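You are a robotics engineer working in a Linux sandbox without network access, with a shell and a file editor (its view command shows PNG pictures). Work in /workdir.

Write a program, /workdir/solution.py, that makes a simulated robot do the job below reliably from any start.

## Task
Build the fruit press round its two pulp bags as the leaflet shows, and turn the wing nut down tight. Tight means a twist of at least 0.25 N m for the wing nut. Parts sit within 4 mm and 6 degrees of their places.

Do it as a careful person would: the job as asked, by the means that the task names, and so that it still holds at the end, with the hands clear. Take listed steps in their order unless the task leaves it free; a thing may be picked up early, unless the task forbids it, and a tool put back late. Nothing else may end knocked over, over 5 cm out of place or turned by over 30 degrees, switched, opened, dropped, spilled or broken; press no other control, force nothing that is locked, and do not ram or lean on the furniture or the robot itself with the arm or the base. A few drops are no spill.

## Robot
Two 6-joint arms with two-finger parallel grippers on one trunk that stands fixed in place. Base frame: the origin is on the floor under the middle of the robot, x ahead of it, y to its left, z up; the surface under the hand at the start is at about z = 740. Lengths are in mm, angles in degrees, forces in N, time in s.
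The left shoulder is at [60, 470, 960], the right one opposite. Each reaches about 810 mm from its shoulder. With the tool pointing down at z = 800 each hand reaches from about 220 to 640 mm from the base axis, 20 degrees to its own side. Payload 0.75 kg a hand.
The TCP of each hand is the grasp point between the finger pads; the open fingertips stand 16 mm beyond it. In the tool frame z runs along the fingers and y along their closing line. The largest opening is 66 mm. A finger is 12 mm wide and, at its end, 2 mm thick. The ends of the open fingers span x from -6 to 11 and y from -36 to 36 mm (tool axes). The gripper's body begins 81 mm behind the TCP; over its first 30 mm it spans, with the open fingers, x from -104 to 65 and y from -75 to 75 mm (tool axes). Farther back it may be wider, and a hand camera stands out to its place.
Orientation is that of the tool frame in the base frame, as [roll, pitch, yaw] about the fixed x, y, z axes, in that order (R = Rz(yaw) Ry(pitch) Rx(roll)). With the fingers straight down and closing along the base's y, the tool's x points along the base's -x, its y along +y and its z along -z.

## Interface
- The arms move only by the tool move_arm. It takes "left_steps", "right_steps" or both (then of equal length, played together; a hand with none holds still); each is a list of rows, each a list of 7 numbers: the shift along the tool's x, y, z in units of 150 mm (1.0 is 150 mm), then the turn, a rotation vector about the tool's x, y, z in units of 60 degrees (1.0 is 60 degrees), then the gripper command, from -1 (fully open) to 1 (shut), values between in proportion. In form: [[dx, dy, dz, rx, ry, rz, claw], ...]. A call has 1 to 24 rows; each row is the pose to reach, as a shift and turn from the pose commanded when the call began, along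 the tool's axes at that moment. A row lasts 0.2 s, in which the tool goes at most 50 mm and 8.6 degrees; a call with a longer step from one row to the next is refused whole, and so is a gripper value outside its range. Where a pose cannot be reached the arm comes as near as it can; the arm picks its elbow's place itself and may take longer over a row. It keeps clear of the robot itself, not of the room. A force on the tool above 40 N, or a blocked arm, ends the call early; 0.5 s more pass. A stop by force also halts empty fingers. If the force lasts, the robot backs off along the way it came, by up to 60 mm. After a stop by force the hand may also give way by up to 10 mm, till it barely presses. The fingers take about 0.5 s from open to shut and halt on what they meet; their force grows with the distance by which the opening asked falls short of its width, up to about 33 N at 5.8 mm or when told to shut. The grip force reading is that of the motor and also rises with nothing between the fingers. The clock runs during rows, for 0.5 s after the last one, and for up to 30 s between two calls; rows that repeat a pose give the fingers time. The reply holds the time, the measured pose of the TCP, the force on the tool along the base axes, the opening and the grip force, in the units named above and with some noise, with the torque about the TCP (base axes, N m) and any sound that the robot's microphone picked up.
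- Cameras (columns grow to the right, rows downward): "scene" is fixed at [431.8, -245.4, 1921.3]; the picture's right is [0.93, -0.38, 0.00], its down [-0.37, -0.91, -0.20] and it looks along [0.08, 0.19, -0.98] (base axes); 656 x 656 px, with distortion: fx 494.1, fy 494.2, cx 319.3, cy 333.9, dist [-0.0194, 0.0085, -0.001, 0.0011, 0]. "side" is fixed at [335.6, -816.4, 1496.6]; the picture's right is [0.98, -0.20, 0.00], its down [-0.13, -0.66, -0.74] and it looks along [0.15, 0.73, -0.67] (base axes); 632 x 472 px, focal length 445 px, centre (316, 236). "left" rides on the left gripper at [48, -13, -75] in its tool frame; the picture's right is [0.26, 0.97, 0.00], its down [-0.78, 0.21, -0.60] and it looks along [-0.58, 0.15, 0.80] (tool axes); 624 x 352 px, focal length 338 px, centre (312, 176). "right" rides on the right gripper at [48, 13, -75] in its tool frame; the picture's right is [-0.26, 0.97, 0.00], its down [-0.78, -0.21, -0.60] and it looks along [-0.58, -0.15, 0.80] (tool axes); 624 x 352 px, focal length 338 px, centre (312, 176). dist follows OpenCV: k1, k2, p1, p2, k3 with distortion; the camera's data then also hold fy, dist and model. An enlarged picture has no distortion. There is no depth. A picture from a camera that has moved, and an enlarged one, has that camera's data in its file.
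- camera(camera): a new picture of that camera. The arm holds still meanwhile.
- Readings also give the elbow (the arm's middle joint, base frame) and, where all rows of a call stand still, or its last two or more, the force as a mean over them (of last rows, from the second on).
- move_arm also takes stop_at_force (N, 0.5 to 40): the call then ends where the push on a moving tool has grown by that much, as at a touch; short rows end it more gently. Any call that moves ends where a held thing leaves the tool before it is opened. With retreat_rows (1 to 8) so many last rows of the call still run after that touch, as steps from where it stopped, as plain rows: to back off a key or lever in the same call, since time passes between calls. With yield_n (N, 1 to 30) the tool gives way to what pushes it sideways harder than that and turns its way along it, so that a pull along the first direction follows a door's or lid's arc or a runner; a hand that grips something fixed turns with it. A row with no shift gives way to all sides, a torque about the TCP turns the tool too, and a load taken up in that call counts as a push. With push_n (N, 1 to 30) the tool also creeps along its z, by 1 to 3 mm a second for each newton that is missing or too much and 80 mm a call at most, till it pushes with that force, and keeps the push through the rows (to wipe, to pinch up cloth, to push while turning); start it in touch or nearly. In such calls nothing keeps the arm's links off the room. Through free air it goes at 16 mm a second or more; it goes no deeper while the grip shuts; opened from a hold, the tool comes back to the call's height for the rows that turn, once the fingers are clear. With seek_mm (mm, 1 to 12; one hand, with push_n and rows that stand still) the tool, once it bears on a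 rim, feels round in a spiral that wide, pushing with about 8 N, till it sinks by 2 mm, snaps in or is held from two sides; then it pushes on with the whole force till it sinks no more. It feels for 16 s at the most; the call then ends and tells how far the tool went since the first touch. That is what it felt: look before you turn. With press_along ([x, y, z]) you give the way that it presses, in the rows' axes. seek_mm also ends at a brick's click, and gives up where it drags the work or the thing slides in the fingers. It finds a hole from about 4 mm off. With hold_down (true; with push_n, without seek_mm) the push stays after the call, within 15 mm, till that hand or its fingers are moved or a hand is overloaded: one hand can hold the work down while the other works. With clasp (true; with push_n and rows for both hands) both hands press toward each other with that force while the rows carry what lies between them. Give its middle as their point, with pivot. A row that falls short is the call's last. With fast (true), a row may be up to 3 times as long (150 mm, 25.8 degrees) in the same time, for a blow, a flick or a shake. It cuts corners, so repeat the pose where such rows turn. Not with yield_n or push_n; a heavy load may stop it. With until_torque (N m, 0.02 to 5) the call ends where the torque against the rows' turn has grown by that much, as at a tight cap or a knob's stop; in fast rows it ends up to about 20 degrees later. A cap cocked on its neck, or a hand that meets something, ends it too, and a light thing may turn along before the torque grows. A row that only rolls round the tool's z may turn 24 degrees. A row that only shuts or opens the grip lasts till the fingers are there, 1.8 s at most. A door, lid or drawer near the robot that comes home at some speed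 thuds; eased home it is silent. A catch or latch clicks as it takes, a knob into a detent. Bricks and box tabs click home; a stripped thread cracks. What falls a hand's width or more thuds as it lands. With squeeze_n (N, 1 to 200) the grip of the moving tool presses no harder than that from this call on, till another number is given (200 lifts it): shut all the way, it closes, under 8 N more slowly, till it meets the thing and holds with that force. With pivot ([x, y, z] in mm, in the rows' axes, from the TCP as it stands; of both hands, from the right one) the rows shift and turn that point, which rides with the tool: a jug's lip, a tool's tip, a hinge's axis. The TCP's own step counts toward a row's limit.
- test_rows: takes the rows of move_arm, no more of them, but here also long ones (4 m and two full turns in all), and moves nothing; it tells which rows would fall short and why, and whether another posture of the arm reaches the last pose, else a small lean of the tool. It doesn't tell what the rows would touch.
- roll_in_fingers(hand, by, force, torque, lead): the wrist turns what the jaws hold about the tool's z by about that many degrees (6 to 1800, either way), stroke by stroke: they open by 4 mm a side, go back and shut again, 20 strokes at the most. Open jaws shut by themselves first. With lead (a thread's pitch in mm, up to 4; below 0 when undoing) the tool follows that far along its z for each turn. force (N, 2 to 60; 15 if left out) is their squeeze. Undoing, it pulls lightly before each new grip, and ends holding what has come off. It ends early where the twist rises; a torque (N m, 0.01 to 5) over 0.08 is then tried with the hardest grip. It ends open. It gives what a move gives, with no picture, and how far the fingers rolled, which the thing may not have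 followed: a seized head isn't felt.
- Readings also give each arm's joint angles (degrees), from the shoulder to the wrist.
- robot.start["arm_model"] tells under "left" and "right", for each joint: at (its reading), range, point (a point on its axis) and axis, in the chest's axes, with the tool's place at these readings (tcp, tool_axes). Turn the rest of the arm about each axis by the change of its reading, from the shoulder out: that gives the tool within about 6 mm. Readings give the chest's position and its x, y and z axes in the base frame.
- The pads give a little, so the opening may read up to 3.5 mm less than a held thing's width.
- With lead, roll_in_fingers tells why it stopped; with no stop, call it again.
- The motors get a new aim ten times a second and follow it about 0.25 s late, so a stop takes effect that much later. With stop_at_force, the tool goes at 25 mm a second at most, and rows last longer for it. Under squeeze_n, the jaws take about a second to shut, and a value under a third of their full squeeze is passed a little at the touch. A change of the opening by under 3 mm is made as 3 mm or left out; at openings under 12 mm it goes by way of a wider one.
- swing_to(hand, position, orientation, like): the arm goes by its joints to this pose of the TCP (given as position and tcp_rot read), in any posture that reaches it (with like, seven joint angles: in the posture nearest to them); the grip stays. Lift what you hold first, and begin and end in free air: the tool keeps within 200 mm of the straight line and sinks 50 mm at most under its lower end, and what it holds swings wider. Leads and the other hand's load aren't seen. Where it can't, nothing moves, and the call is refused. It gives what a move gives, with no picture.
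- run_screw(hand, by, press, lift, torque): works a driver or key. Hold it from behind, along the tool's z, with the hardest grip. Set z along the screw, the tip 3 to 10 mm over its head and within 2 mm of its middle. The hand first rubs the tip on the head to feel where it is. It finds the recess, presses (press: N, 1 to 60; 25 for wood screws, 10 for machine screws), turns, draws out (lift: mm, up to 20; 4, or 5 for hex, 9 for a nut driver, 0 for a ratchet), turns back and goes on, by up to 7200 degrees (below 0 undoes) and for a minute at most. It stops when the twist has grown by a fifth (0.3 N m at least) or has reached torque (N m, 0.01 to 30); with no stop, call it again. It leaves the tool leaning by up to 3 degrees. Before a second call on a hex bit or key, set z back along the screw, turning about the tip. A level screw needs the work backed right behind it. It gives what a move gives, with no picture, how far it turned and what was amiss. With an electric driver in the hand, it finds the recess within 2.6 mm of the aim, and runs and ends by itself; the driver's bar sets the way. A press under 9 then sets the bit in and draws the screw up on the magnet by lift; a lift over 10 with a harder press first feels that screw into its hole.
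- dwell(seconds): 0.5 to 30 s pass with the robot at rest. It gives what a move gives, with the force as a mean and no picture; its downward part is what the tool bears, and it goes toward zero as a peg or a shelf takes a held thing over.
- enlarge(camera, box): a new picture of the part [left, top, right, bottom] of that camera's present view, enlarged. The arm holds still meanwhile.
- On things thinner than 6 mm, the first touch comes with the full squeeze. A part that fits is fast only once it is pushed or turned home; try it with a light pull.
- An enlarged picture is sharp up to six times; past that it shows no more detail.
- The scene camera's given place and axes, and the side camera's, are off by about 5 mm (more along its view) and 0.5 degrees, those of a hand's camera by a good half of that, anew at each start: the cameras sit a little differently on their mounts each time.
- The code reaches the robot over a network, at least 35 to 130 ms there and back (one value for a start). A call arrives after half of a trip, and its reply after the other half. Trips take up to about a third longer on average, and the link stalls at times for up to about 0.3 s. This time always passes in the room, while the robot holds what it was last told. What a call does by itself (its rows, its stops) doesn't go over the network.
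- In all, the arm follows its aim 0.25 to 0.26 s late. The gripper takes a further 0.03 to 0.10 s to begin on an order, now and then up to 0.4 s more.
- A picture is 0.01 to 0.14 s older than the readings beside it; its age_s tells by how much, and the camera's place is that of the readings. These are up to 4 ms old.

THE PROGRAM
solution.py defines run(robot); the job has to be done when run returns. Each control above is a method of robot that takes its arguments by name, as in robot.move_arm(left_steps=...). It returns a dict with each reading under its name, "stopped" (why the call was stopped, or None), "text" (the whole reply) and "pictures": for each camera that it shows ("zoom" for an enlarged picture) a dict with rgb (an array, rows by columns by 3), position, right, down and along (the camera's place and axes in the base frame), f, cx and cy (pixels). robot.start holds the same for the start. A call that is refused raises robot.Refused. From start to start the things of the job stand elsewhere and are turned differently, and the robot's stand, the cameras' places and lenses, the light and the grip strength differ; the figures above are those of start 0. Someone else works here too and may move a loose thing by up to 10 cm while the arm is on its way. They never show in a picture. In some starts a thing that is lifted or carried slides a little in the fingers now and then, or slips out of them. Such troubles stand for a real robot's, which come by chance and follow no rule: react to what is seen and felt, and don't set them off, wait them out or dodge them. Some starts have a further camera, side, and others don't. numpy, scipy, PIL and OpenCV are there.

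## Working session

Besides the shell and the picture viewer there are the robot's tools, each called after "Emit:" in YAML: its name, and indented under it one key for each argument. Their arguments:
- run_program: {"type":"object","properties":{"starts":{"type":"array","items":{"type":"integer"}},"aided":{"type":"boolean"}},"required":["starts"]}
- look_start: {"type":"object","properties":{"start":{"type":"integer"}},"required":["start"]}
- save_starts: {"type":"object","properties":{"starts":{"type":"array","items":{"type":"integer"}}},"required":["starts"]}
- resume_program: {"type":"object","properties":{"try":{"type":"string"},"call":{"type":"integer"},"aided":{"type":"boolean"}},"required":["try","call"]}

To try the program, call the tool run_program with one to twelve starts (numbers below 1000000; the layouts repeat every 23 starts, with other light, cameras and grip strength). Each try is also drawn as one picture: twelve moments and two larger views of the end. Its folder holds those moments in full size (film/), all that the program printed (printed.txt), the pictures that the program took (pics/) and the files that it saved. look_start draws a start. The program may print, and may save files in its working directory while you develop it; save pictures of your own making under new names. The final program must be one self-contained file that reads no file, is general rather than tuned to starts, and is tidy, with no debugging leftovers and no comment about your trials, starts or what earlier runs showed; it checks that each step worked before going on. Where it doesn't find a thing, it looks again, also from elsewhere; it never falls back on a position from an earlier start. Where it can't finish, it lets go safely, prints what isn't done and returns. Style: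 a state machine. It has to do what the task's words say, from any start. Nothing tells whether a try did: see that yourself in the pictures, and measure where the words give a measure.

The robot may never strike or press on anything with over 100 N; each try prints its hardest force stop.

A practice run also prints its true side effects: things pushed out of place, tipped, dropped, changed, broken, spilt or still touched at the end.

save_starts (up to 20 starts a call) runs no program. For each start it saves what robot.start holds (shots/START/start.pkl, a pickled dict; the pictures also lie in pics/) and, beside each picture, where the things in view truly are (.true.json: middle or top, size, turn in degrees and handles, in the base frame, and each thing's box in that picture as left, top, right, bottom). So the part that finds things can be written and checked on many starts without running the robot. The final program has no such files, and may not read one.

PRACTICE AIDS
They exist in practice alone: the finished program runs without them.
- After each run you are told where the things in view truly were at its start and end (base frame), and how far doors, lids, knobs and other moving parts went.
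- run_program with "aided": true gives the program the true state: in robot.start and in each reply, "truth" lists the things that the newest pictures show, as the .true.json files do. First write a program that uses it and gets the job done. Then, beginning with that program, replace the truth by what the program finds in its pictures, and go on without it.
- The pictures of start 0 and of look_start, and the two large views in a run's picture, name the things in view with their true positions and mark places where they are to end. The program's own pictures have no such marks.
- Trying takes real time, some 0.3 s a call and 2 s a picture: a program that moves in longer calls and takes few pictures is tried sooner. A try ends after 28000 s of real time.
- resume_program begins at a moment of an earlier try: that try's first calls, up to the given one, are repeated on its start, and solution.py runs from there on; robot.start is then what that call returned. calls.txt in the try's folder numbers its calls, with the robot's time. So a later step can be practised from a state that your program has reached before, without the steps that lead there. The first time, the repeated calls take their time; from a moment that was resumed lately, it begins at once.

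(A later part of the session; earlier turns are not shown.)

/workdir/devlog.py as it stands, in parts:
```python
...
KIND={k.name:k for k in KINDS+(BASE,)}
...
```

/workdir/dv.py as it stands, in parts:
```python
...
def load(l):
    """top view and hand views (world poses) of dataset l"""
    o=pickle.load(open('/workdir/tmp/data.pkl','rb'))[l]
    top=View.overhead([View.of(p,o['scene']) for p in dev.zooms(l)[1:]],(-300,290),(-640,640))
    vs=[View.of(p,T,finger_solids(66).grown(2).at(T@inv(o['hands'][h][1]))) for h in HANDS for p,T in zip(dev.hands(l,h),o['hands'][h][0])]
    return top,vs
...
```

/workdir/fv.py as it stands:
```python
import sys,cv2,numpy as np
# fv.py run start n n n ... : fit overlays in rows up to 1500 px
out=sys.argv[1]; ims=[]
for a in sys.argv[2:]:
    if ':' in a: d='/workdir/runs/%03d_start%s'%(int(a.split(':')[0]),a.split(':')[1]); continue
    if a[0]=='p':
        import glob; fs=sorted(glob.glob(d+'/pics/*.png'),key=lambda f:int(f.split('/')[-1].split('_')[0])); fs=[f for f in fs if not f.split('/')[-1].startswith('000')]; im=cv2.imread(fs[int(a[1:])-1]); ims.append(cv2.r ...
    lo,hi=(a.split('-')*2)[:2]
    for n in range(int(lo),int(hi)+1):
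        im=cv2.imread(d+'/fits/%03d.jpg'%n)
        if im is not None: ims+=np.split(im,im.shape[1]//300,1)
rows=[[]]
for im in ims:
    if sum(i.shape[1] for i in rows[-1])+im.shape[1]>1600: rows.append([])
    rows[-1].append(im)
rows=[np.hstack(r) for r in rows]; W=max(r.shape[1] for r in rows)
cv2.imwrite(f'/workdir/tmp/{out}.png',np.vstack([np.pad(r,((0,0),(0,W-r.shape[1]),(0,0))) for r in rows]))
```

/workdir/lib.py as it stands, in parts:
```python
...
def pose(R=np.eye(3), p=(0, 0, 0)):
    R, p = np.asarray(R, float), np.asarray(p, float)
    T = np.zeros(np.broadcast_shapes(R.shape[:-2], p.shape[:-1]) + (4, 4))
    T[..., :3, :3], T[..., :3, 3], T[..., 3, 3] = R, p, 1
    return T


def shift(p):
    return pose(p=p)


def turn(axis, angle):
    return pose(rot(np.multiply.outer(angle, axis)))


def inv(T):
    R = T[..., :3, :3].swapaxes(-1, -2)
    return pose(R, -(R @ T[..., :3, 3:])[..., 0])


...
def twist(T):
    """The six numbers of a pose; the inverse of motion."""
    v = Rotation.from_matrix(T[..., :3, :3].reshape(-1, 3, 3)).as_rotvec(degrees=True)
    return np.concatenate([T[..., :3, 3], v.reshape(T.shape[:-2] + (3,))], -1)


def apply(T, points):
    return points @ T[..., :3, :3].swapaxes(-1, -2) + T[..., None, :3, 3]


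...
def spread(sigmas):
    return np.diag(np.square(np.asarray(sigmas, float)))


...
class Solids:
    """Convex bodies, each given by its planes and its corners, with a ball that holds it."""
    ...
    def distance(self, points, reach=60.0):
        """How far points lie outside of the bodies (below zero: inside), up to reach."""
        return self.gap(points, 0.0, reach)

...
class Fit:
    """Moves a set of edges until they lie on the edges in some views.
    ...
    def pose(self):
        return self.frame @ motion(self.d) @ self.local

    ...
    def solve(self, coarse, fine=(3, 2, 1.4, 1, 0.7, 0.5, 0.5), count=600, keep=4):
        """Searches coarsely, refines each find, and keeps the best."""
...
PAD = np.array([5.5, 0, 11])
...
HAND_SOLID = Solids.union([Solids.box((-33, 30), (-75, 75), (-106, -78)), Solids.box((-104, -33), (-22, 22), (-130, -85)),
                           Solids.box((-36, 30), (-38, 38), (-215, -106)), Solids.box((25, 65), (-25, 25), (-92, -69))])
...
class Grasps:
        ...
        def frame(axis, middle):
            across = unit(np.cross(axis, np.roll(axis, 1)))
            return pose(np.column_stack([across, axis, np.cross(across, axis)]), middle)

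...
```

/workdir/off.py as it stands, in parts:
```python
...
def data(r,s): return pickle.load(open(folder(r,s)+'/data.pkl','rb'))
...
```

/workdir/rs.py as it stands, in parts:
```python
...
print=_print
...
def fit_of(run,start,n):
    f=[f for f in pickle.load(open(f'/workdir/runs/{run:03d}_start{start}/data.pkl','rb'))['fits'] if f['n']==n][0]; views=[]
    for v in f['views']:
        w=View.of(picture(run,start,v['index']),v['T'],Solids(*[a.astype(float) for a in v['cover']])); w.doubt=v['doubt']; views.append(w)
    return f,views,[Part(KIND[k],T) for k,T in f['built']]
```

```bash
cd /workdir && for s in 25 29; do echo == $s; grep "STEP\|TWIST\|PRINT" runs/019_start$s/log.txt | sed -E 's/ u[0-9]+ +/ /; s/\[ +/[/g; s/ +/ /g' | cut -c1-130 | tail -48; done; sed -n 260,345p src/30_vision.py
```

```text
== 25
421s c289 TWISTED hand 51 nut 17 resisted True
421s c289 TWIST right dir [1. 0. 0.] x [0. -0. -1.] q [37. 33. 98. -30. -48. 25.] angle 73.8676807815119
437s c304 TWISTED hand 2 nut 0 resisted True
437s c304 TWIST right dir [1. 0. 0.] x [0. -0. -1.] q [37. 33. 98. -30. -47. 25.] angle 40.0
446s c313 STEP 0.0 hand 0.0 Mz 0.09 about nut 0.07 F [-3.9 -3.1 -3. ]
447s c314 STEP 0.0 hand -0.1 Mz -0.25 about nut -0.28 F [-5.2 -3.4 -1.7]
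448s c315 STEP 1.5 hand 1.2 Mz 0.58 about nut 0.63 F [8.2 4.5 -5.5]
449s c316 STEP 3.0 hand 2.7 Mz 0.51 about nut 0.55 F [7.8 5. -3.5]
450s c317 STEP 4.5 hand 4.0 Mz 0.57 about nut 0.60 F [8.2 7. -4.8]
451s c318 STEP 6.0 hand 5.5 Mz 0.63 about nut 0.66 F [10.6 9. -6.1]
452s c319 STEP 7.5 hand 7.0 Mz 0.54 about nut 0.57 F [8.7 6.7 -5.8]
453s c320 STEP 9.0 hand 8.8 Mz 0.56 about nut 0.59 F [13.6 10.9 -4.9]
454s c321 STEP 10.5 hand 10.2 Mz 0.53 about nut 0.54 F [12.6 11.3 -5.2]
455s c322 STEP 12.0 hand 11.7 Mz 0.52 about nut 0.53 F [13.5 11. -5.2]
456s c323 STEP 13.5 hand 13.0 Mz 0.44 about nut 0.44 F [11.6 9.5 -7.4]
457s c324 STEP 15.0 hand 14.4 Mz 0.52 about nut 0.51 F [12.9 10.8 -6.4]
458s c325 STEP 16.5 hand 16.0 Mz 0.45 about nut 0.43 F [11.5 9.4 -2.6]
458s c326 STEP 18.0 hand 17.2 Mz 0.44 about nut 0.41 F [9.1 8.4 -2.2]
460s c327 STEP 19.5 hand 18.9 Mz 0.21 about nut 0.21 F [0.8 0.8 0. ]
460s c328 STEP 21.0 hand 20.2 Mz 0.27 about nut 0.26 F [4.9 3.8 2.1]
461s c329 STEP 22.5 hand 21.6 Mz 0.24 about nut 0.24 F [3.5 1.4 -2.5]
462s c330 STEP 24.0 hand 23.6 Mz 0.62 about nut 0.63 F [1.4 -0.3 3.7]
463s c331 STEP 25.5 hand 24.7 Mz 0.97 about nut 0.94 F [11.5 9.2 -5.4]
464s c332 STEP 27.0 hand 26.7 Mz 1.17 about nut 1.20 F [0.5 -4. -0.4]
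468s c336 TWISTED hand 27 nut 1 resisted False
468s c336 TWIST right dir [1. 0. 0.] x [0. -0. -1.] q [38. 33. 99. -27. -47. 23.] angle 40.0
478s c346 STEP 0.0 hand 0.0 Mz -0.07 about nut -0.09 F [-4.3 -3. -2.7]
479s c347 STEP 0.0 hand 0.0 Mz -0.13 about nut -0.15 F [-4.6 -4. -1.9]
480s c348 STEP 1.5 hand 1.3 Mz 0.72 about nut 0.75 F [6.4 3.8 -4.8]
481s c349 STEP 3.0 hand 2.8 Mz 0.59 about nut 0.62 F [7.6 5.2 -5.9]
482s c350 STEP 4.5 hand 4.3 Mz 0.58 about nut 0.63 F [8.7 4. -5.1]
483s c351 STEP 6.0 hand 5.7 Mz 0.58 about nut 0.62 F [11.8 8.6 -5.3]
484s c352 STEP 7.5 hand 7.1 Mz 0.60 about nut 0.63 F [12.6 10.6 -5. ]
485s c353 STEP 9.0 hand 8.9 Mz 0.58 about nut 0.60 F [12.5 10.3 -5. ]
486s c354 STEP 10.5 hand 10.3 Mz 0.54 about nut 0.55 F [12.1 9.9 -4.1]
487s c355 STEP 12.0 hand 11.6 Mz 0.51 about nut 0.51 F [12.8 10.7 -5.4]
488s c356 STEP 13.5 hand 12.9 Mz 0.52 about nut 0.51 F [11.9 10.3 -4.6]
489s c357 STEP 15.0 hand 14.6 Mz 0.51 about nut 0.49 F [11.4 10. -3.7]
490s c358 STEP 16.5 hand 16.0 Mz 0.45 about nut 0.43 F [10.3 9.3 -1.4]
490s c359 STEP 18.0 hand 17.3 Mz 0.30 about nut 0.30 F [5.9 4. -1.5]
492s c360 STEP 19.5 hand 19.0 Mz 0.49 about nut 0.51 F [2.8 -0.9 0.5]
492s c361 STEP 21.0 hand 20.4 Mz 0.24 about nut 0.24 F [5.4 3.7 -0.4]
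493s c362 STEP 22.5 hand 21.9 Mz 0.25 about nut 0.27 F [3.7 0.4 -0.8]
494s c363 STEP 24.0 hand 23.4 Mz 0.29 about nut 0.29 F [3. 1.9 0.2]
495s c364 STEP 25.5 hand 25.1 Mz 0.88 about nut 0.89 F [2.2 -0.4 2.2]
496s c365 STEP 27.0 hand 26.2 Mz 1.21 about nut 1.24 F [3. -2.3 4.6]
499s c369 TWISTED hand 26 nut 1 resisted False
510s c373 PRINT The press is built and the wing nut is tight.
== 29
900s c627 TWISTED hand 84 nut 70 resisted True
900s c627 TWIST left dir [-1. -0. 0.] x [-0. 0. -1.] q [65. 53. 57. 81. -72. -68.] angle 100.0
934s c648 TWISTED hand 2 nut 2 resisted True
934s c648 TWIST left dir [-1. -0. -0.2] x [0.2 0. -1. ] q [64. 50. 58. 92. -66. -76.] angle 40.0
946s c660 STEP 0.0 hand 0.0 Mz -0.06 about nut -0.04 F [1.6 -2.8 -3.7]
947s c661 STEP 0.0 hand 0.0 Mz 0.04 about nut 0.06 F [2.1 -2.7 -3.7]
948s c662 STEP 1.5 hand 1.6 Mz 0.58 about nut 0.73 F [7.7 -16.3 -4.4]
949s c663 STEP 3.0 hand 2.9 Mz 0.67 about nut 0.80 F [6.3 -15. -5. ]
950s c664 STEP 4.5 hand 4.2 Mz 0.59 about nut 0.71 F [7.9 -14.6 -4.1]
951s c665 STEP 6.0 hand 5.9 Mz 0.54 about nut 0.67 F [9.2 -16.6 -5.7]
952s c666 STEP 7.5 hand 7.2 Mz 0.57 about nut 0.69 F [7.7 -16.1 -5.5]
953s c667 STEP 9.0 hand 8.6 Mz 0.63 about nut 0.74 F [9.5 -16.6 -5.2]
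954s c668 STEP 10.5 hand 10.2 Mz 0.59 about nut 0.71 F [11.4 -18.5 -6. ]
955s c669 STEP 12.0 hand 11.8 Mz 0.57 about nut 0.67 F [11.6 -17.7 -6. ]
956s c670 STEP 13.5 hand 13.4 Mz 0.53 about nut 0.66 F [11.4 -19.6 -6. ]
957s c671 STEP 15.0 hand 14.8 Mz 0.52 about nut 0.62 F [13.4 -17.6 -5.4]
958s c672 STEP 16.5 hand 16.6 Mz 0.37 about nut 0.51 F [13.1 -19.9 -6.3]
959s c673 STEP 18.0 hand 18.4 Mz 0.53 about nut 0.68 F [11.5 -17.7 -6.4]
960s c674 STEP 19.5 hand 19.7 Mz 0.62 about nut 0.80 F [12. -19.3 -6.5]
961s c675 STEP 21.0 hand 21.3 Mz 0.51 about nut 0.72 F [12.3 -18.1 -7.1]
962s c676 STEP 22.5 hand 22.9 Mz 0.53 about nut 0.76 F [10.8 -17.5 -6.3]
963s c677 STEP 24.0 hand 24.6 Mz 0.48 about nut 0.75 F [11.5 -18.2 -5.5]
964s c678 STEP 25.5 hand 26.0 Mz 0.10 about nut 0.38 F [12.1 -18.7 -5.7]
965s c679 STEP 27.0 hand 27.6 Mz 0.44 about nut 0.72 F [11.6 -16.9 -6.6]
968s c683 TWISTED hand 28 nut 2 resisted False
968s c683 TWIST left dir [-1. -0. -0.2] x [0.2 0. -1. ] q [63. 43. 70. 84. -57. -69.] angle 40.0
981s c694 STEP 0.0 hand -0.0 Mz -0.22 about nut -0.25 F [-0.5 2.8 0.3]
982s c695 STEP 0.0 hand -0.0 Mz -0.15 about nut -0.16 F [-0.4 1.4 -1. ]
983s c696 STEP 1.5 hand 1.4 Mz 0.50 about nut 0.62 F [6.9 -13.5 0.2]
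984s c697 STEP 3.0 hand 2.6 Mz 0.59 about nut 0.69 F [6.7 -13. -0.2]
985s c698 STEP 4.5 hand 4.5 Mz 0.66 about nut 0.77 F [8.4 -14.8 -1. ]
986s c699 STEP 6.0 hand 5.8 Mz 0.62 about nut 0.73 F [9.3 -16. 0.3]
987s c700 STEP 7.5 hand 7.2 Mz 0.63 about nut 0.76 F [11.2 -17.8 -1. ]
988s c701 STEP 9.0 hand 8.8 Mz 0.51 about nut 0.62 F [12.2 -17. -1.2]
989s c702 STEP 10.5 hand 10.3 Mz 0.58 about nut 0.70 F [11.5 -16.9 -1.1]
990s c703 STEP 12.0 hand 12.1 Mz 0.51 about nut 0.64 F [11.9 -18. -0.1]
991s c704 STEP 13.5 hand 13.8 Mz 0.68 about nut 0.84 F [10. -18.5 0.2]
992s c705 STEP 15.0 hand 15.3 Mz 0.61 about nut 0.76 F [12.2 -17.3 -0.3]
993s c706 STEP 16.5 hand 16.8 Mz 0.56 about nut 0.74 F [11.1 -16.7 -0.5]
994s c707 STEP 18.0 hand 18.2 Mz 0.60 about nut 0.81 F [11.7 -17.7 0.1]
995s c708 STEP 19.5 hand 20.0 Mz 0.53 about nut 0.78 F [11.1 -18.7 0. ]
996s c709 STEP 21.0 hand 21.7 Mz 0.60 about nut 0.87 F [11.5 -18.1 -0.5]
997s c710 STEP 22.5 hand 22.8 Mz 0.59 about nut 0.82 F [9.8 -16.1 0.2]
998s c711 STEP 24.0 hand 24.5 Mz 0.51 about nut 0.74 F [10.5 -16.2 -2.3]
999s c712 STEP 25.5 hand 26.0 Mz 0.60 about nut 0.86 F [11.2 -17.9 0.3]
1000s c713 STEP 27.0 hand 27.4 Mz 0.24 about nut 0.50 F [11.5 -16.9 0.2]
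1003s c718 TWISTED hand 27 nut 2 resisted False
1015s c722 PRINT The press is built and the wing nut is tight.
        """The normal equations for one view, with its summed edge strength."""
        F = self.frame @ motion(d)
        placed = edges.at(F @ self.local)
        normal, offset, weight = view.probe(placed, slack)
        ray = (placed.points - view.eye) @ view.T[:3, :3]
        scale = view.focal / ray[:, 2]
        push = np.c_[normal, -(normal * ray[:, :2]).sum(1) / ray[:, 2]] @ view.T[:3, :3].T * scale[:, None]
        push, lever = push @ self.frame[:3, :3], (placed.points - F[:3, 3]) @ self.frame[:3, :3]
        J = np.hstack([push, np.radians(np.cross(lever, push))])
        weighted = J.T * (weight / (0.5 ** 2 + (0.25 * scale) ** 2) / 4)
        return weighted @ J, weighted @ offset, weight.sum()

    def refine(self, slacks):
        """Gauss-Newton steps on the offsets to the nearest edges, with a search width for each step.
        Each view may stray from the others as far as its camera's pose is in doubt."""
        strays = {view: np.zeros(6) for view in self.views}
        doubts = {view: carried(view.doubt, inv(self.frame) @ view.T) for view in self.views}
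        for step, slack in enumerate(slacks):
            if step % 3 == 0:
                seen = self.seen()
            terms, self.support, self.count = {}, 0.0, sum(len(edges) for _, edges in seen)
            for view, edges in seen:
                H, g, support = self.linearise(view, edges, self.d + strays[view], slack)
                K = np.linalg.inv(np.eye(6) + H @ doubts[view])
                terms[view] = K @ H, K @ (g + H @ strays[view])
                self.support += support
            self.information = sum((H for H, _ in terms.values()), np.zeros((6, 6)))
            change = np.linalg.solve(self.information + self.prior, sum(g for _, g in terms.values()) - self.prior @ self.d)
            self.d = self.d + change
            strays.update({view: doubts[view] @ (g - H @ change) for view, (H, g) in terms.items()})
        return self

    def solve(self, coarse, fine=(3, 2, 1.4, 1, 0.7, 0.5, 0.5), count=600, keep=4):
        """Searches coarsely, refines each find, and keeps the best."""
        results = []
        for self.d in [self.d, *self.search(coarse, count, keep)]:
            self.refine(fine)
            results.append((self.merit, self.d, self.information, self.support, self.count))
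        _, self.d, self.information, self.support, self.count = max(results, key=lambda r: r[0])
        return self

    def shake(self, rounds=4):
        """Tries poses that the edges hardly tell from this one, and keeps the best."""
        values, vectors = np.linalg.eigh(self.doubt)
        best = (self.merit, self.d, self.information, self.support, self.count)
        for i, step in itertools.islice(itertools.product((5, 4, 3), (-12, 12)), rounds):
            self.d = best[1] + step * np.sqrt(values[i]) * vectors[:, i]
            self.refine((2.5, 2, 1.4, 1, 0.7, 0.5))
            if self.merit > best[0]:
                best = (self.merit, self.d, self.information, self.support, self.count)
        _, self.d, self.information, self.support, self.count = best
        return self


def locate_camera(view, built, cover=Solids()):
    """Corrects a view's pose by the bench and the base, the first of the built parts; gives the fit,
    or None if it is not clear."""
    doubt, view.doubt = view.doubt, np.zeros((6, 6))
    covariance = 2 * doubt + spread([0.7] * 3 + [0.2] * 3)
    reach = np.linalg.norm(view.eye - MAT * Z)
    blur = np.sqrt(np.trace(covariance[:3, :3]) + np.trace(covariance[3:, 3:]) * (np.radians(reach) / 2) ** 2)
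    fit = Fit(BENCH_EDGES + built[0].edges, np.eye(4), [view], view.T, covariance, cover + bodies(built[1:]),
              BENCH.grown(-0.8) + built[0].core)
    if blur > 8:
        fit.solve([s for s in (12, 8, 5, 3, 2) if s < blur], (4, 3, 2, 2, 1.4, 1, 1, 0.7, 0.5), 1200, 8).shake()
    else:
        fit.solve((3, 2), count=240, keep=2)
    if fit.quality < 0.6 or fit.count < 25:
        view.doubt = doubt
        return None
    view.T, view.doubt = inv(fit.pose) @ view.T, fit.doubt
    return fit


def find_kit(picture):
    """The base frame's pose in the world, from a picture of the scene camera."""
    view = View.overhead([View.of(picture, camera_pose(picture))], (150, 1000), (-800, 800), 0.7)
    rim = Edges.union(Edges.wall(circle(radius, 40), 0, 0, "top", 20) for radius in (104, 69))
    centres = view.scan(rim, shift([812 * Z]), 5, level=0, tile=200)[:, :3, 3] * [1, 1, 0]
    poses = (shift(centres)[:, None] @ turn(Z, np.arange(0, 360, 1.0))).reshape(-1, 4, 4)
    if not len(poses):
        raise Trouble("the press is not in view")
    marks = BENCH_EDGES + BASE.edges
    return inv(poses[view.rate(marks[marks.first[:, 2] > 0.9][::3], poses, 4)[0].argmax()])
```

```bash
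cd /workdir && python fv.py a 19:46 99-104 && ./lg 19 46 | grep -n "fit9[6-9]\|fit10[0-4]\|HAND_OVER\|PICK\|PRINT" | tail -32 | cut -c1-220
```

```text
467:511s c425 PICK stave take stave[60 501 745] left w30 pad[3 0 -52] dir[-0.01,0.0,-1.0] q[-7 52 65 -1 62 56] way[-7 -22 66] then None score 12.0 skew 0
510:548s c461 PICK stave take stave[-56 318 757] left w30 pad[3 -0 24] dir[0.03,-0.34,-0.94] q[17 33 106 31 37 76] way[-1 1 70] then right score 10.0 skew 0
523:565s c474 HAND_OVER stave pass take stave[-155 23 920] right w10 pad[0 0 42] dir[0.12,0.99,-0.02] q[43 33 120 -43 -69 80] way[-28 -63 -9] then None score 4.2 skew 0
577:629s c524 PICK stave take stave[126 426 752] left w10 pad[0 11 -53] dir[0.84,-0.01,-0.54] q[1 43 110 1 -32 87] way[-59 0 38] then right score 4.8 skew 0
592:646s c539 HAND_OVER stave pass take stave[-155 -47 1000] right w10 pad[-0 0 52] dir[0.07,0.76,-0.64] q[41 0 104 49 46 -111] way[-5 -53 45] then None score 4.8 skew 0
627:693s c573 fit96 measure_load stave q0.70 views [214,215,216] d [-0.4 0.1 -0.5 -0.4 0.1 -0.1] at [-55 17.5 888.8]
639:702s c584 fit97 measure_load stave q0.67 views [217,218,219] d [-0.1 -0 0.2 0.1 -0.1 0.1] at [-55.9 18 854.7]
646:706s c589 fit98 inspect stave q0.71 views [220,221,222] d [-0.3 0.1 1.2 -1 -0.5 0.6] at [-55.8 18.2 853.2]
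648:706s c589 PICK stave take stave[110 184 758] left w30 pad[3 -0 41] dir[0.26,-0.42,-0.87] q[27 63 47 20 45 -55] way[-18 30 61] then right score 3.0 skew 26
652:713s c593 fit99 close_in stave q0.82 views [223] d [-0.6 -0.6 0.1 -0.2 0.5 0 ] at [109.1 183.5 757.6]
654:714s c595 fit100 close_in stave q0.81 views [223,224] d [-0.7 -0.8 -0.1 -0.1 0.4 0.1] at [108.9 183.3 757.5]
659:721s c601 fit101 look_in_hand stave q0.70 views [225,226] d [-0.2 0.4 -2.9 -0.4 41.7 1.7] at [107.2 183.2 861.2]
661:721s c601 HAND_OVER stave pass take stave[-155 23 1000] right w10 pad[-0 0 52] dir[-0.15,0.87,0.47] q[37 49 99 128 102 43] way[17 -67 -11] then None score 3.8 skew 0
665:730s c606 fit102 look_in_hand stave q0.72 views [227,228] d [0.8 0.7 -3.9 -0.5 -0.4 -0 ] at [-156 26.2 1002.6]
669:738s c610 fit103 close_in stave q0.49 views [229] d [-4.5 -2.5 0.6 -1.5 -5.4 4 ] at [-160.5 23.6 1003.2]
671:739s c612 fit104 close_in stave q0.44 views [229,230] d [-4.4 -2.2 1.3 -0.8 -5.5 3.8] at [-160.3 23.9 1003.9]
672:739s c612 PRINT HAND_OVER: the stave is not where it was
677:742s c616 HAND_OVER stave pass take stave[-155 23 1000] right w10 pad[0 0 52] dir[0.09,0.99,0.06] q[35 26 117 127 71 -7] way[-6 -70 -4] then None score 3.8 skew 0
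687:753s c625 PRINT HAND_OVER: the stave is not where it was
691:754s c628 HAND_OVER stave pass take stave[-155 23 1000] right w10 pad[0 0 52] dir[0.33,0.9,0.28] q[46 33 123 158 85 -15] way[-23 -63 -19] then None score 3.8 skew 0
702:771s c639 PRINT HAND_OVER: the stave is not where it was
707:772s c642 PRINT LAY_DOWN: the stave cannot be laid down as it is held
712:774s c645 PRINT LAY_DOWN: the stave cannot be laid down as it is held
717:776s c648 PRINT LAY_DOWN: the stave cannot be laid down as it is held
722:777s c651 PRINT LAY_DOWN: the stave cannot be laid down as it is held
727:779s c654 PRINT LAY_DOWN: the stave cannot be laid down as it is held
732:780s c657 PRINT LAY_DOWN: the stave cannot be laid down as it is held
737:782s c660 PRINT LAY_DOWN: the stave cannot be laid down as it is held
742:783s c663 PRINT LAY_DOWN: the stave cannot be laid down as it is held
747:785s c666 PRINT LAY_DOWN: the stave cannot be laid down as it is held
749:785s c666 PRINT FINISH: the stave cannot be laid down as it is held
752:796s c669 PRINT Not done: fit the stave,fit the hoop,fit the bag,fit the bag,fit the board,fit the board,fit the block,fit the block,fit the plate,fit the nut,tighten the wing nut
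```

View /workdir/tmp/a.png

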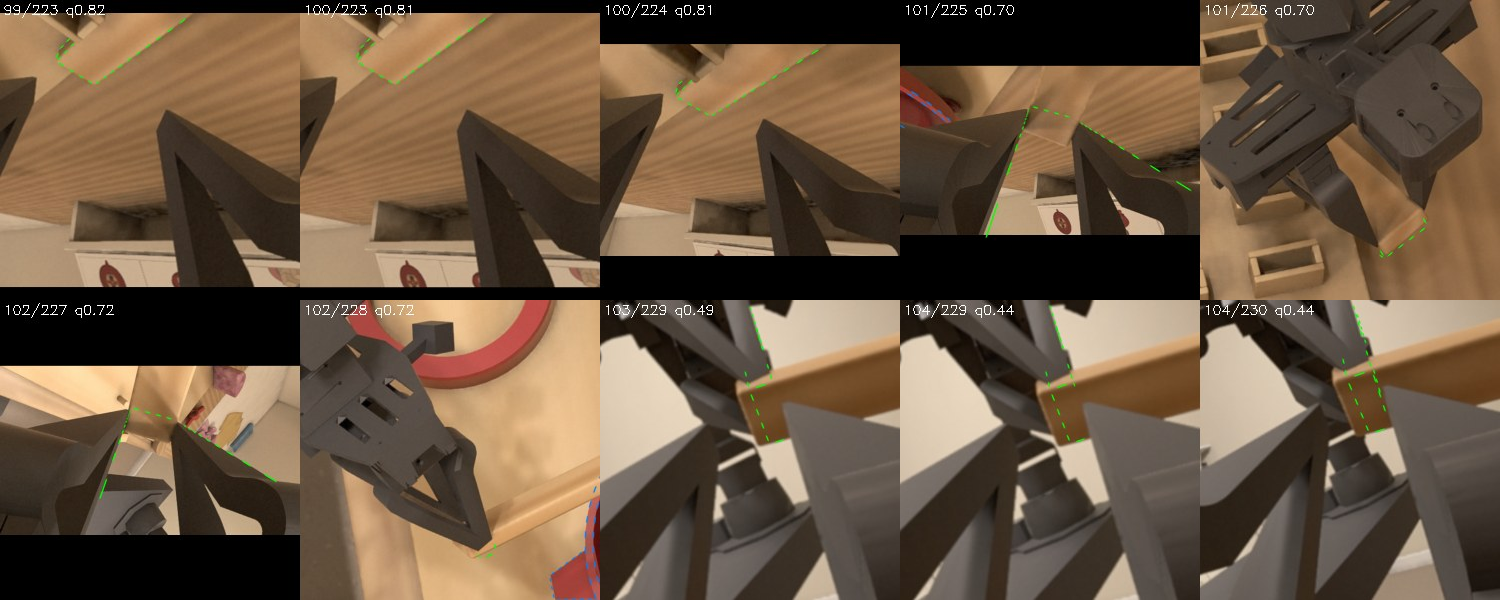

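```bash
cd /workdir && cat rs.py | sed -n 1,80p; cat tools_sub.py; ls runs | grep -c 01[789]_; ls -d runs/01[789]_*
```

```text
"""load a state of a run: b=state(run,start,call)"""
import sys,os,pickle,time,numpy as np,warnings; warnings.simplefilter('ignore')
os.makedirs('/workdir/tmp/rs',exist_ok=True); os.chdir('/workdir/tmp/rs')
exec(compile(open('/workdir/lib.py').read()+open('/workdir/devlog.py').read(),'sol.py','exec'),globals())
print=_print
def state(run,start,call,name=None):
    f=f'/workdir/runs/{run:03d}_start{start}'
    class R:
        class Refused(Exception): pass
    r=R(); r.start=pickle.load(open(f+'/start.pkl','rb')); b=Builder(r); S=pickle.load(open(f+'/states.pkl','rb'))
    key=[k for k in S if k[0]<=call and name in (None,k[1])][-1]; restore(b,S[key]); b.jobs=list(LEAFLET[len(LEAFLET)-S[key]['left']:]); b.key=key
    return b
def show(b):
    g=Grasps.of(b.job.kind); b.rate_grasps()
    for a,v in b.values.items():
        print(a.hand,np.isfinite(v).sum(),'of',len(v),' | '.join(f'{v[i]:.1f} w{g.widths[i]:.0f} pad{apply(g.poses[0,i],PAD[None])[0].round()} dir{g.poses[0,i,:3,2].round(1)} x{g.poses[0,i,:3,0].round(1)}'.replace(' -0.',' 0').replace('. ',' ').replace('  ',' ') for i in ranked(v,60)[::12]))
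import glob,json
def picture(run,start,index):
    fs=[f for f in sorted(glob.glob(f'/workdir/runs/{run:03d}_start{start}/pics/*.png'),key=lambda f:int(f.split('/')[-1].split('_')[0])) if not f.split('/')[-1].startswith('000')]
    p=json.load(open(fs[index-1][:-4]+'.json')); p['rgb']=cv2.imread(fs[index-1])[...,::-1]; p['index']=index; return p
def fit_of(run,start,n):
    f=[f for f in pickle.load(open(f'/workdir/runs/{run:03d}_start{start}/data.pkl','rb'))['fits'] if f['n']==n][0]; views=[]
    for v in f['views']:
        w=View.of(picture(run,start,v['index']),v['T'],Solids(*[a.astype(float) for a in v['cover']])); w.doubt=v['doubt']; views.append(w)
    return f,views,[Part(KIND[k],T) for k,T in f['built']]
def sub(p,a,b,n=1):
    p=p if '/' in p or p.endswith('.py') else __import__('glob').glob(f'/workdir/src/{p}*.py')[0]
    s=open(p).read(); assert s.count(a)>=1,(p,a); open(p,'w').write(s.replace(a,b) if n==0 else s.replace(a,b,n))
def swap(p,start,end,new):
    """replace from the text start up to (not including) the text end"""
    p=p if '/' in p or p.endswith('.py') else __import__('glob').glob(f'/workdir/src/{p}*.py')[0]
    s=open(p).read(); i=s.index(start); j=s.index(end,i+1) if end else len(s); open(p,'w').write(s[:i]+new+s[j:])
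25
runs/017_start11
runs/018_start1
runs/018_start10
runs/018_start11
runs/018_start13
runs/018_start16
runs/018_start19
runs/018_start2
runs/018_start20
runs/018_start23
runs/018_start26
runs/018_start36
runs/018_start6
runs/019_start24
runs/019_start25
runs/019_start29
runs/019_start30
runs/019_start34
runs/019_start35
runs/019_start37
runs/019_start38
runs/019_start39
runs/019_start46
runs/019_start49
runs/019_start50
```

```bash
cd /workdir && cp -r src tmp/src_v5 && cat > tmp/i1.py <<'E'
from rs import *
import sys
out=[]
runs=[(int(d[-11:].split('_')[0][-3:]) if False else int(d.split('/')[-1][:3]),int(d.split('start')[1])) for d in sorted(glob.glob('/workdir/runs/01[89]_start*'))]
for run,start in runs[int(sys.argv[1])::2]:
    try: fits=pickle.load(open(f'/workdir/runs/{run:03d}_start{start}/data.pkl','rb'))['fits']
    except Exception: continue
    for f in fits:
        if f['who']!='look_in_hand': continue
        try: _,views,built=fit_of(run,start,f['n'])
        except Exception as e: print(run,start,f['n'],e); continue
        kind=KIND[f['kind']]; frame=f['frame']; res=[]
        for a in (0,15,-15,30,-30,45,-45,60,-60,75,-75,90,-90):
            for sig,coarse,count in (((2.5,1.5,2.5,3,4,3),(4,3,2),240),((7,2,7,4,7,4),(6,4,3,2),480)):
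                T=frame@turn(Y,a)@inv(frame)@f['guess']
                fit=Fit(kind.edges,T,views,frame,spread(sig),Solids(),kind.core).solve(coarse,count=count,keep=2)
                tool=frame@shift(-PAD)
                sunk=HAND_SOLID.distance(apply(inv(tool)@fit.pose,kind.dots),0).min()
                res.append((a,sig[0],fit.support,fit.count,fit.d@fit.prior@fit.d,sunk,twist(inv(frame)@fit.pose@inv(f['guess'])@frame)))
        out.append((run,start,f['n'],f['kind'],f['q'],twist(inv(frame)@f['pose']@inv(f['guess'])@frame),res))
pickle.dump(out,open(f'/workdir/tmp/i1_{sys.argv[1]}.pkl','wb'))
E
(time ./py tmp/i1.py 0) > tmp/o0.txt 2>&1 & ./py tmp/i1.py 1 > tmp/o1.txt 2>&1; wait; tail -5 tmp/o0.txt tmp/o1.txt
```

```text
tail: option used in invalid context -- 5
```

```bash
cd /workdir && cat tmp/o0.txt tmp/o1.txt | tail -n 8; cat > tmp/i2.py <<'E'
import pickle,numpy as np
np.set_printoptions(precision=0,suppress=True,linewidth=200)
out=sum((pickle.load(open(f'/workdir/tmp/i1_{i}.pkl','rb')) for i in (0,1)),[])
print(len(out))
for run,start,n,kind,q,d,res in out:
    ev=lambda r:r[2]-.3*r[3]-.15*r[4]-.05*abs(r[0])
    best=max([r for r in res if r[5]>-2],key=ev); first=res[0]
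    if np.linalg.norm(best[6]-d)>7 or np.linalg.norm(d)>12 or q<.55:
        print(run,start,n,kind,f'q{q:.2f}',d,f'first {first[2]:.0f}/{first[3]}',f'best a{best[0]} s{best[1]} {best[2]:.0f}/{best[3]}',best[6])
E
python tmp/i2.py
```

```text
real	3m19.788s
user	3m14.741s
sys	0m1.254s
253
19 24 79 stave q0.80 [-0. -0. -1. -0.  1. -0.] first 12/13 best a-75 s7 34/63 [ -5.  -1.   6.   0. -84.   0.]
19 29 51 block q0.70 [-0.  1. -1.  5. -1. -1.] first 36/49 best a-15 s7 41/47 [-4. -1.  4. -0. -2. -1.]
19 34 39 stave q0.75 [ 1.  1. -1. -0. -1.  0.] first 49/63 best a-15 s7 55/67 [ 7. -1. -9. -0. -2.  0.]
19 34 114 bag q0.88 [-1. -0.  0. -0.  0. -0.] first 20/23 best a-30 s7 33/42 [  1.  -1.  -2.   5. -14.   4.]
19 37 25 stave q0.77 [-1. -1. -3. -1. -1. -0.] first 49/62 best a-15 s7 53/65 [ 2.  0. -8.  1. -8. -1.]
19 37 43 stave q0.82 [ 0. -1.  0. -0.  0. -1.] first 13/14 best a45 s7 28/48 [ 1. -1.  7.  1. 42.  1.]
19 37 44 stave q0.81 [ 0.  0. -0. -1. -1. -0.] first 20/22 best a-90 s7 37/61 [ -1.  -0.   2.   0. -92.  -7.]
19 37 54 stave q0.76 [ 8. -0. -3.  1. -1.  0.] first 13/19 best a90 s7 35/58 [ 2. -0. -0.  1. 83.  1.]
19 37 57 stave q0.62 [ 0. -0. -1. -0.  0. -0.] first 15/22 best a90 s7 31/50 [ 1. -0. -4.  1. 76.  1.]
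19 49 9 sleeve q0.80 [ 1. -0. -0. -0.  3. -0.] first 16/24 best a30 s7 25/44 [ 1. -0. -0. -0. 15. -3.]
19 49 16 stave q0.84 [-0. -0. -1.  1. -0. -1.] first 57/66 best a-15 s7 61/74 [  3.  -0.  -7.   1. -13.  -0.]
19 49 34 stave q0.83 [-1. -1.  1. -1.  2.  0.] first 15/16 best a-60 s7 49/69 [ -9.  -0.  11.  -1. -53.  -2.]
19 49 40 stave q0.85 [-1. -1. -2. -1.  1. -0.] first 16/17 best a45 s7 24/27 [ 1. -1. -1.  2. 46. -0.]
19 49 58 stave q0.61 [ -0.  -1.  -1.  -0. -13.  -1.] first 25/39 best a75 s2.5 43/72 [ 5. -1.  3. -0. 86.  1.]
19 30 3 bag q0.76 [-2. -0. -1. -1. -1. -1.] first 33/45 best a-15 s7 59/83 [ -5.  -2.  -4.  -1. -17.   5.]
19 35 14 stave q0.68 [ 0. -0.  0. -0.  1.  1.] first 22/30 best a-15 s7 41/51 [ -3.  -1.   1.   1. -12.   4.]
19 35 22 stave q0.78 [-1.  0.  1.  0.  1. -0.] first 25/30 best a-90 s7 44/67 [ -3.  -2.  18.  -1. -83.  -4.]
19 35 32 stave q0.77 [ 6. -0. -3. -3.  2. -1.] first 21/29 best a-90 s7 35/56 [-18.   0.  -8.  -5. -87.   0.]
19 35 61 stave q0.76 [-1.  0.  1. -0. -2.  0.] first 26/33 best a90 s7 37/48 [14.  1. -4.  1. 85.  1.]
19 35 132 bag q0.72 [-1.  1.  0. -0. -3.  1.] first 38/56 best a15 s2.5 43/58 [ 5.  0. -0.  4. 17. -5.]
19 35 152 bag q0.78 [-0. -1. -1. -1. -1. -1.] first 45/60 best a15 s7 51/64 [ 1. -1. -1. -3.  9.  0.]
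19 46 101 stave q0.70 [-0.  0. -3. -0. 42.  2.] first 11/28 best a0 s7 18/32 [ 0.  0. -6. -3. 15.  5.]
19 46 102 stave q0.72 [ 1.  1. -4. -0. -0. -0.] first 22/28 best a-90 s7 48/59 [  6.  -0.   6.  -4. -88.   4.]
19 46 105 stave q0.68 [-0.  0.  1.  0. -0. -1.] first 20/28 best a-75 s7 48/59 [  3.  -1.   5.  -4. -87.   4.]
19 46 106 stave q0.68 [ 1. -1. -0.  0.  0.  1.] first 22/31 best a-75 s7 54/65 [  3.  -1.   6.  -3. -87.   2.]
19 46 109 stave q0.72 [ 0. -0. -2. -3. 25. -4.] first 22/35 best a-75 s7 55/65 [  2.  -0.  11.  -2. -83.   1.]
19 46 110 stave q0.74 [-0. -0. -1. -0. -0. -1.] first 24/30 best a-90 s7 54/65 [  -1.   -0.   10.   -3. -108.    8.]
19 46 113 stave q0.59 [-1. -1. -2. -1. -1. -2.] first 26/42 best a-90 s7 54/65 [  -5.   -0.   19.   -1. -102.    7.]
19 46 114 stave q0.72 [  3.  -2.  -3.  -5. -11.  -0.] first 25/41 best a-90 s7 51/66 [  -8.   -1.   20.    2. -101.    8.]
19 46 115 stave q0.71 [ 1. -0. -1. -0.  0.  1.] first 19/25 best a-90 s7 54/65 [-11.   1.  17.  -0. -89.  13.]
19 46 116 stave q0.74 [ 0. -0. -1. -0.  0.  0.] first 18/23 best a-90 s7 51/66 [-12.  -1.  15.   9. -90.   9.]
19 46 117 stave q0.72 [ 0. -0. -0.  0.  0. -0.] first 18/23 best a-90 s7 55/65 [-13.   1.  15.   1. -89.  13.]
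19 46 118 stave q0.71 [ 0. -0. -0.  0.  1. -0.] first 17/23 best a-90 s7 55/65 [-13.   1.  15.   1. -90.  13.]
19 46 119 stave q0.69 [ 0. -0. -1.  1.  2. -0.] first 17/23 best a-90 s7 54/65 [-13.   1.  15.   0. -91.  12.]
19 46 120 stave q0.69 [ 0. -0. -1.  1.  2.  1.] first 17/23 best a-90 s7 54/65 [-13.   1.  15.  -0. -92.  12.]
19 46 121 stave q0.70 [ 0. -0. -0.  0.  1.  0.] first 18/23 best a-90 s7 48/64 [-14.  -0.  14.   3. -95.  11.]
19 50 94 stave q0.79 [ -3.   1.   1.   7. -16.  -1.] first 72/89 best a-15 s7 73/89 [ -4.   1.   1.   8. -16.  -2.]
19 50 124 bag q0.82 [-0.  1. -2. -1.  0. -1.] first 19/23 best a-15 s7 29/43 [  0.  -0. -11.  -2. -17.   3.]
```

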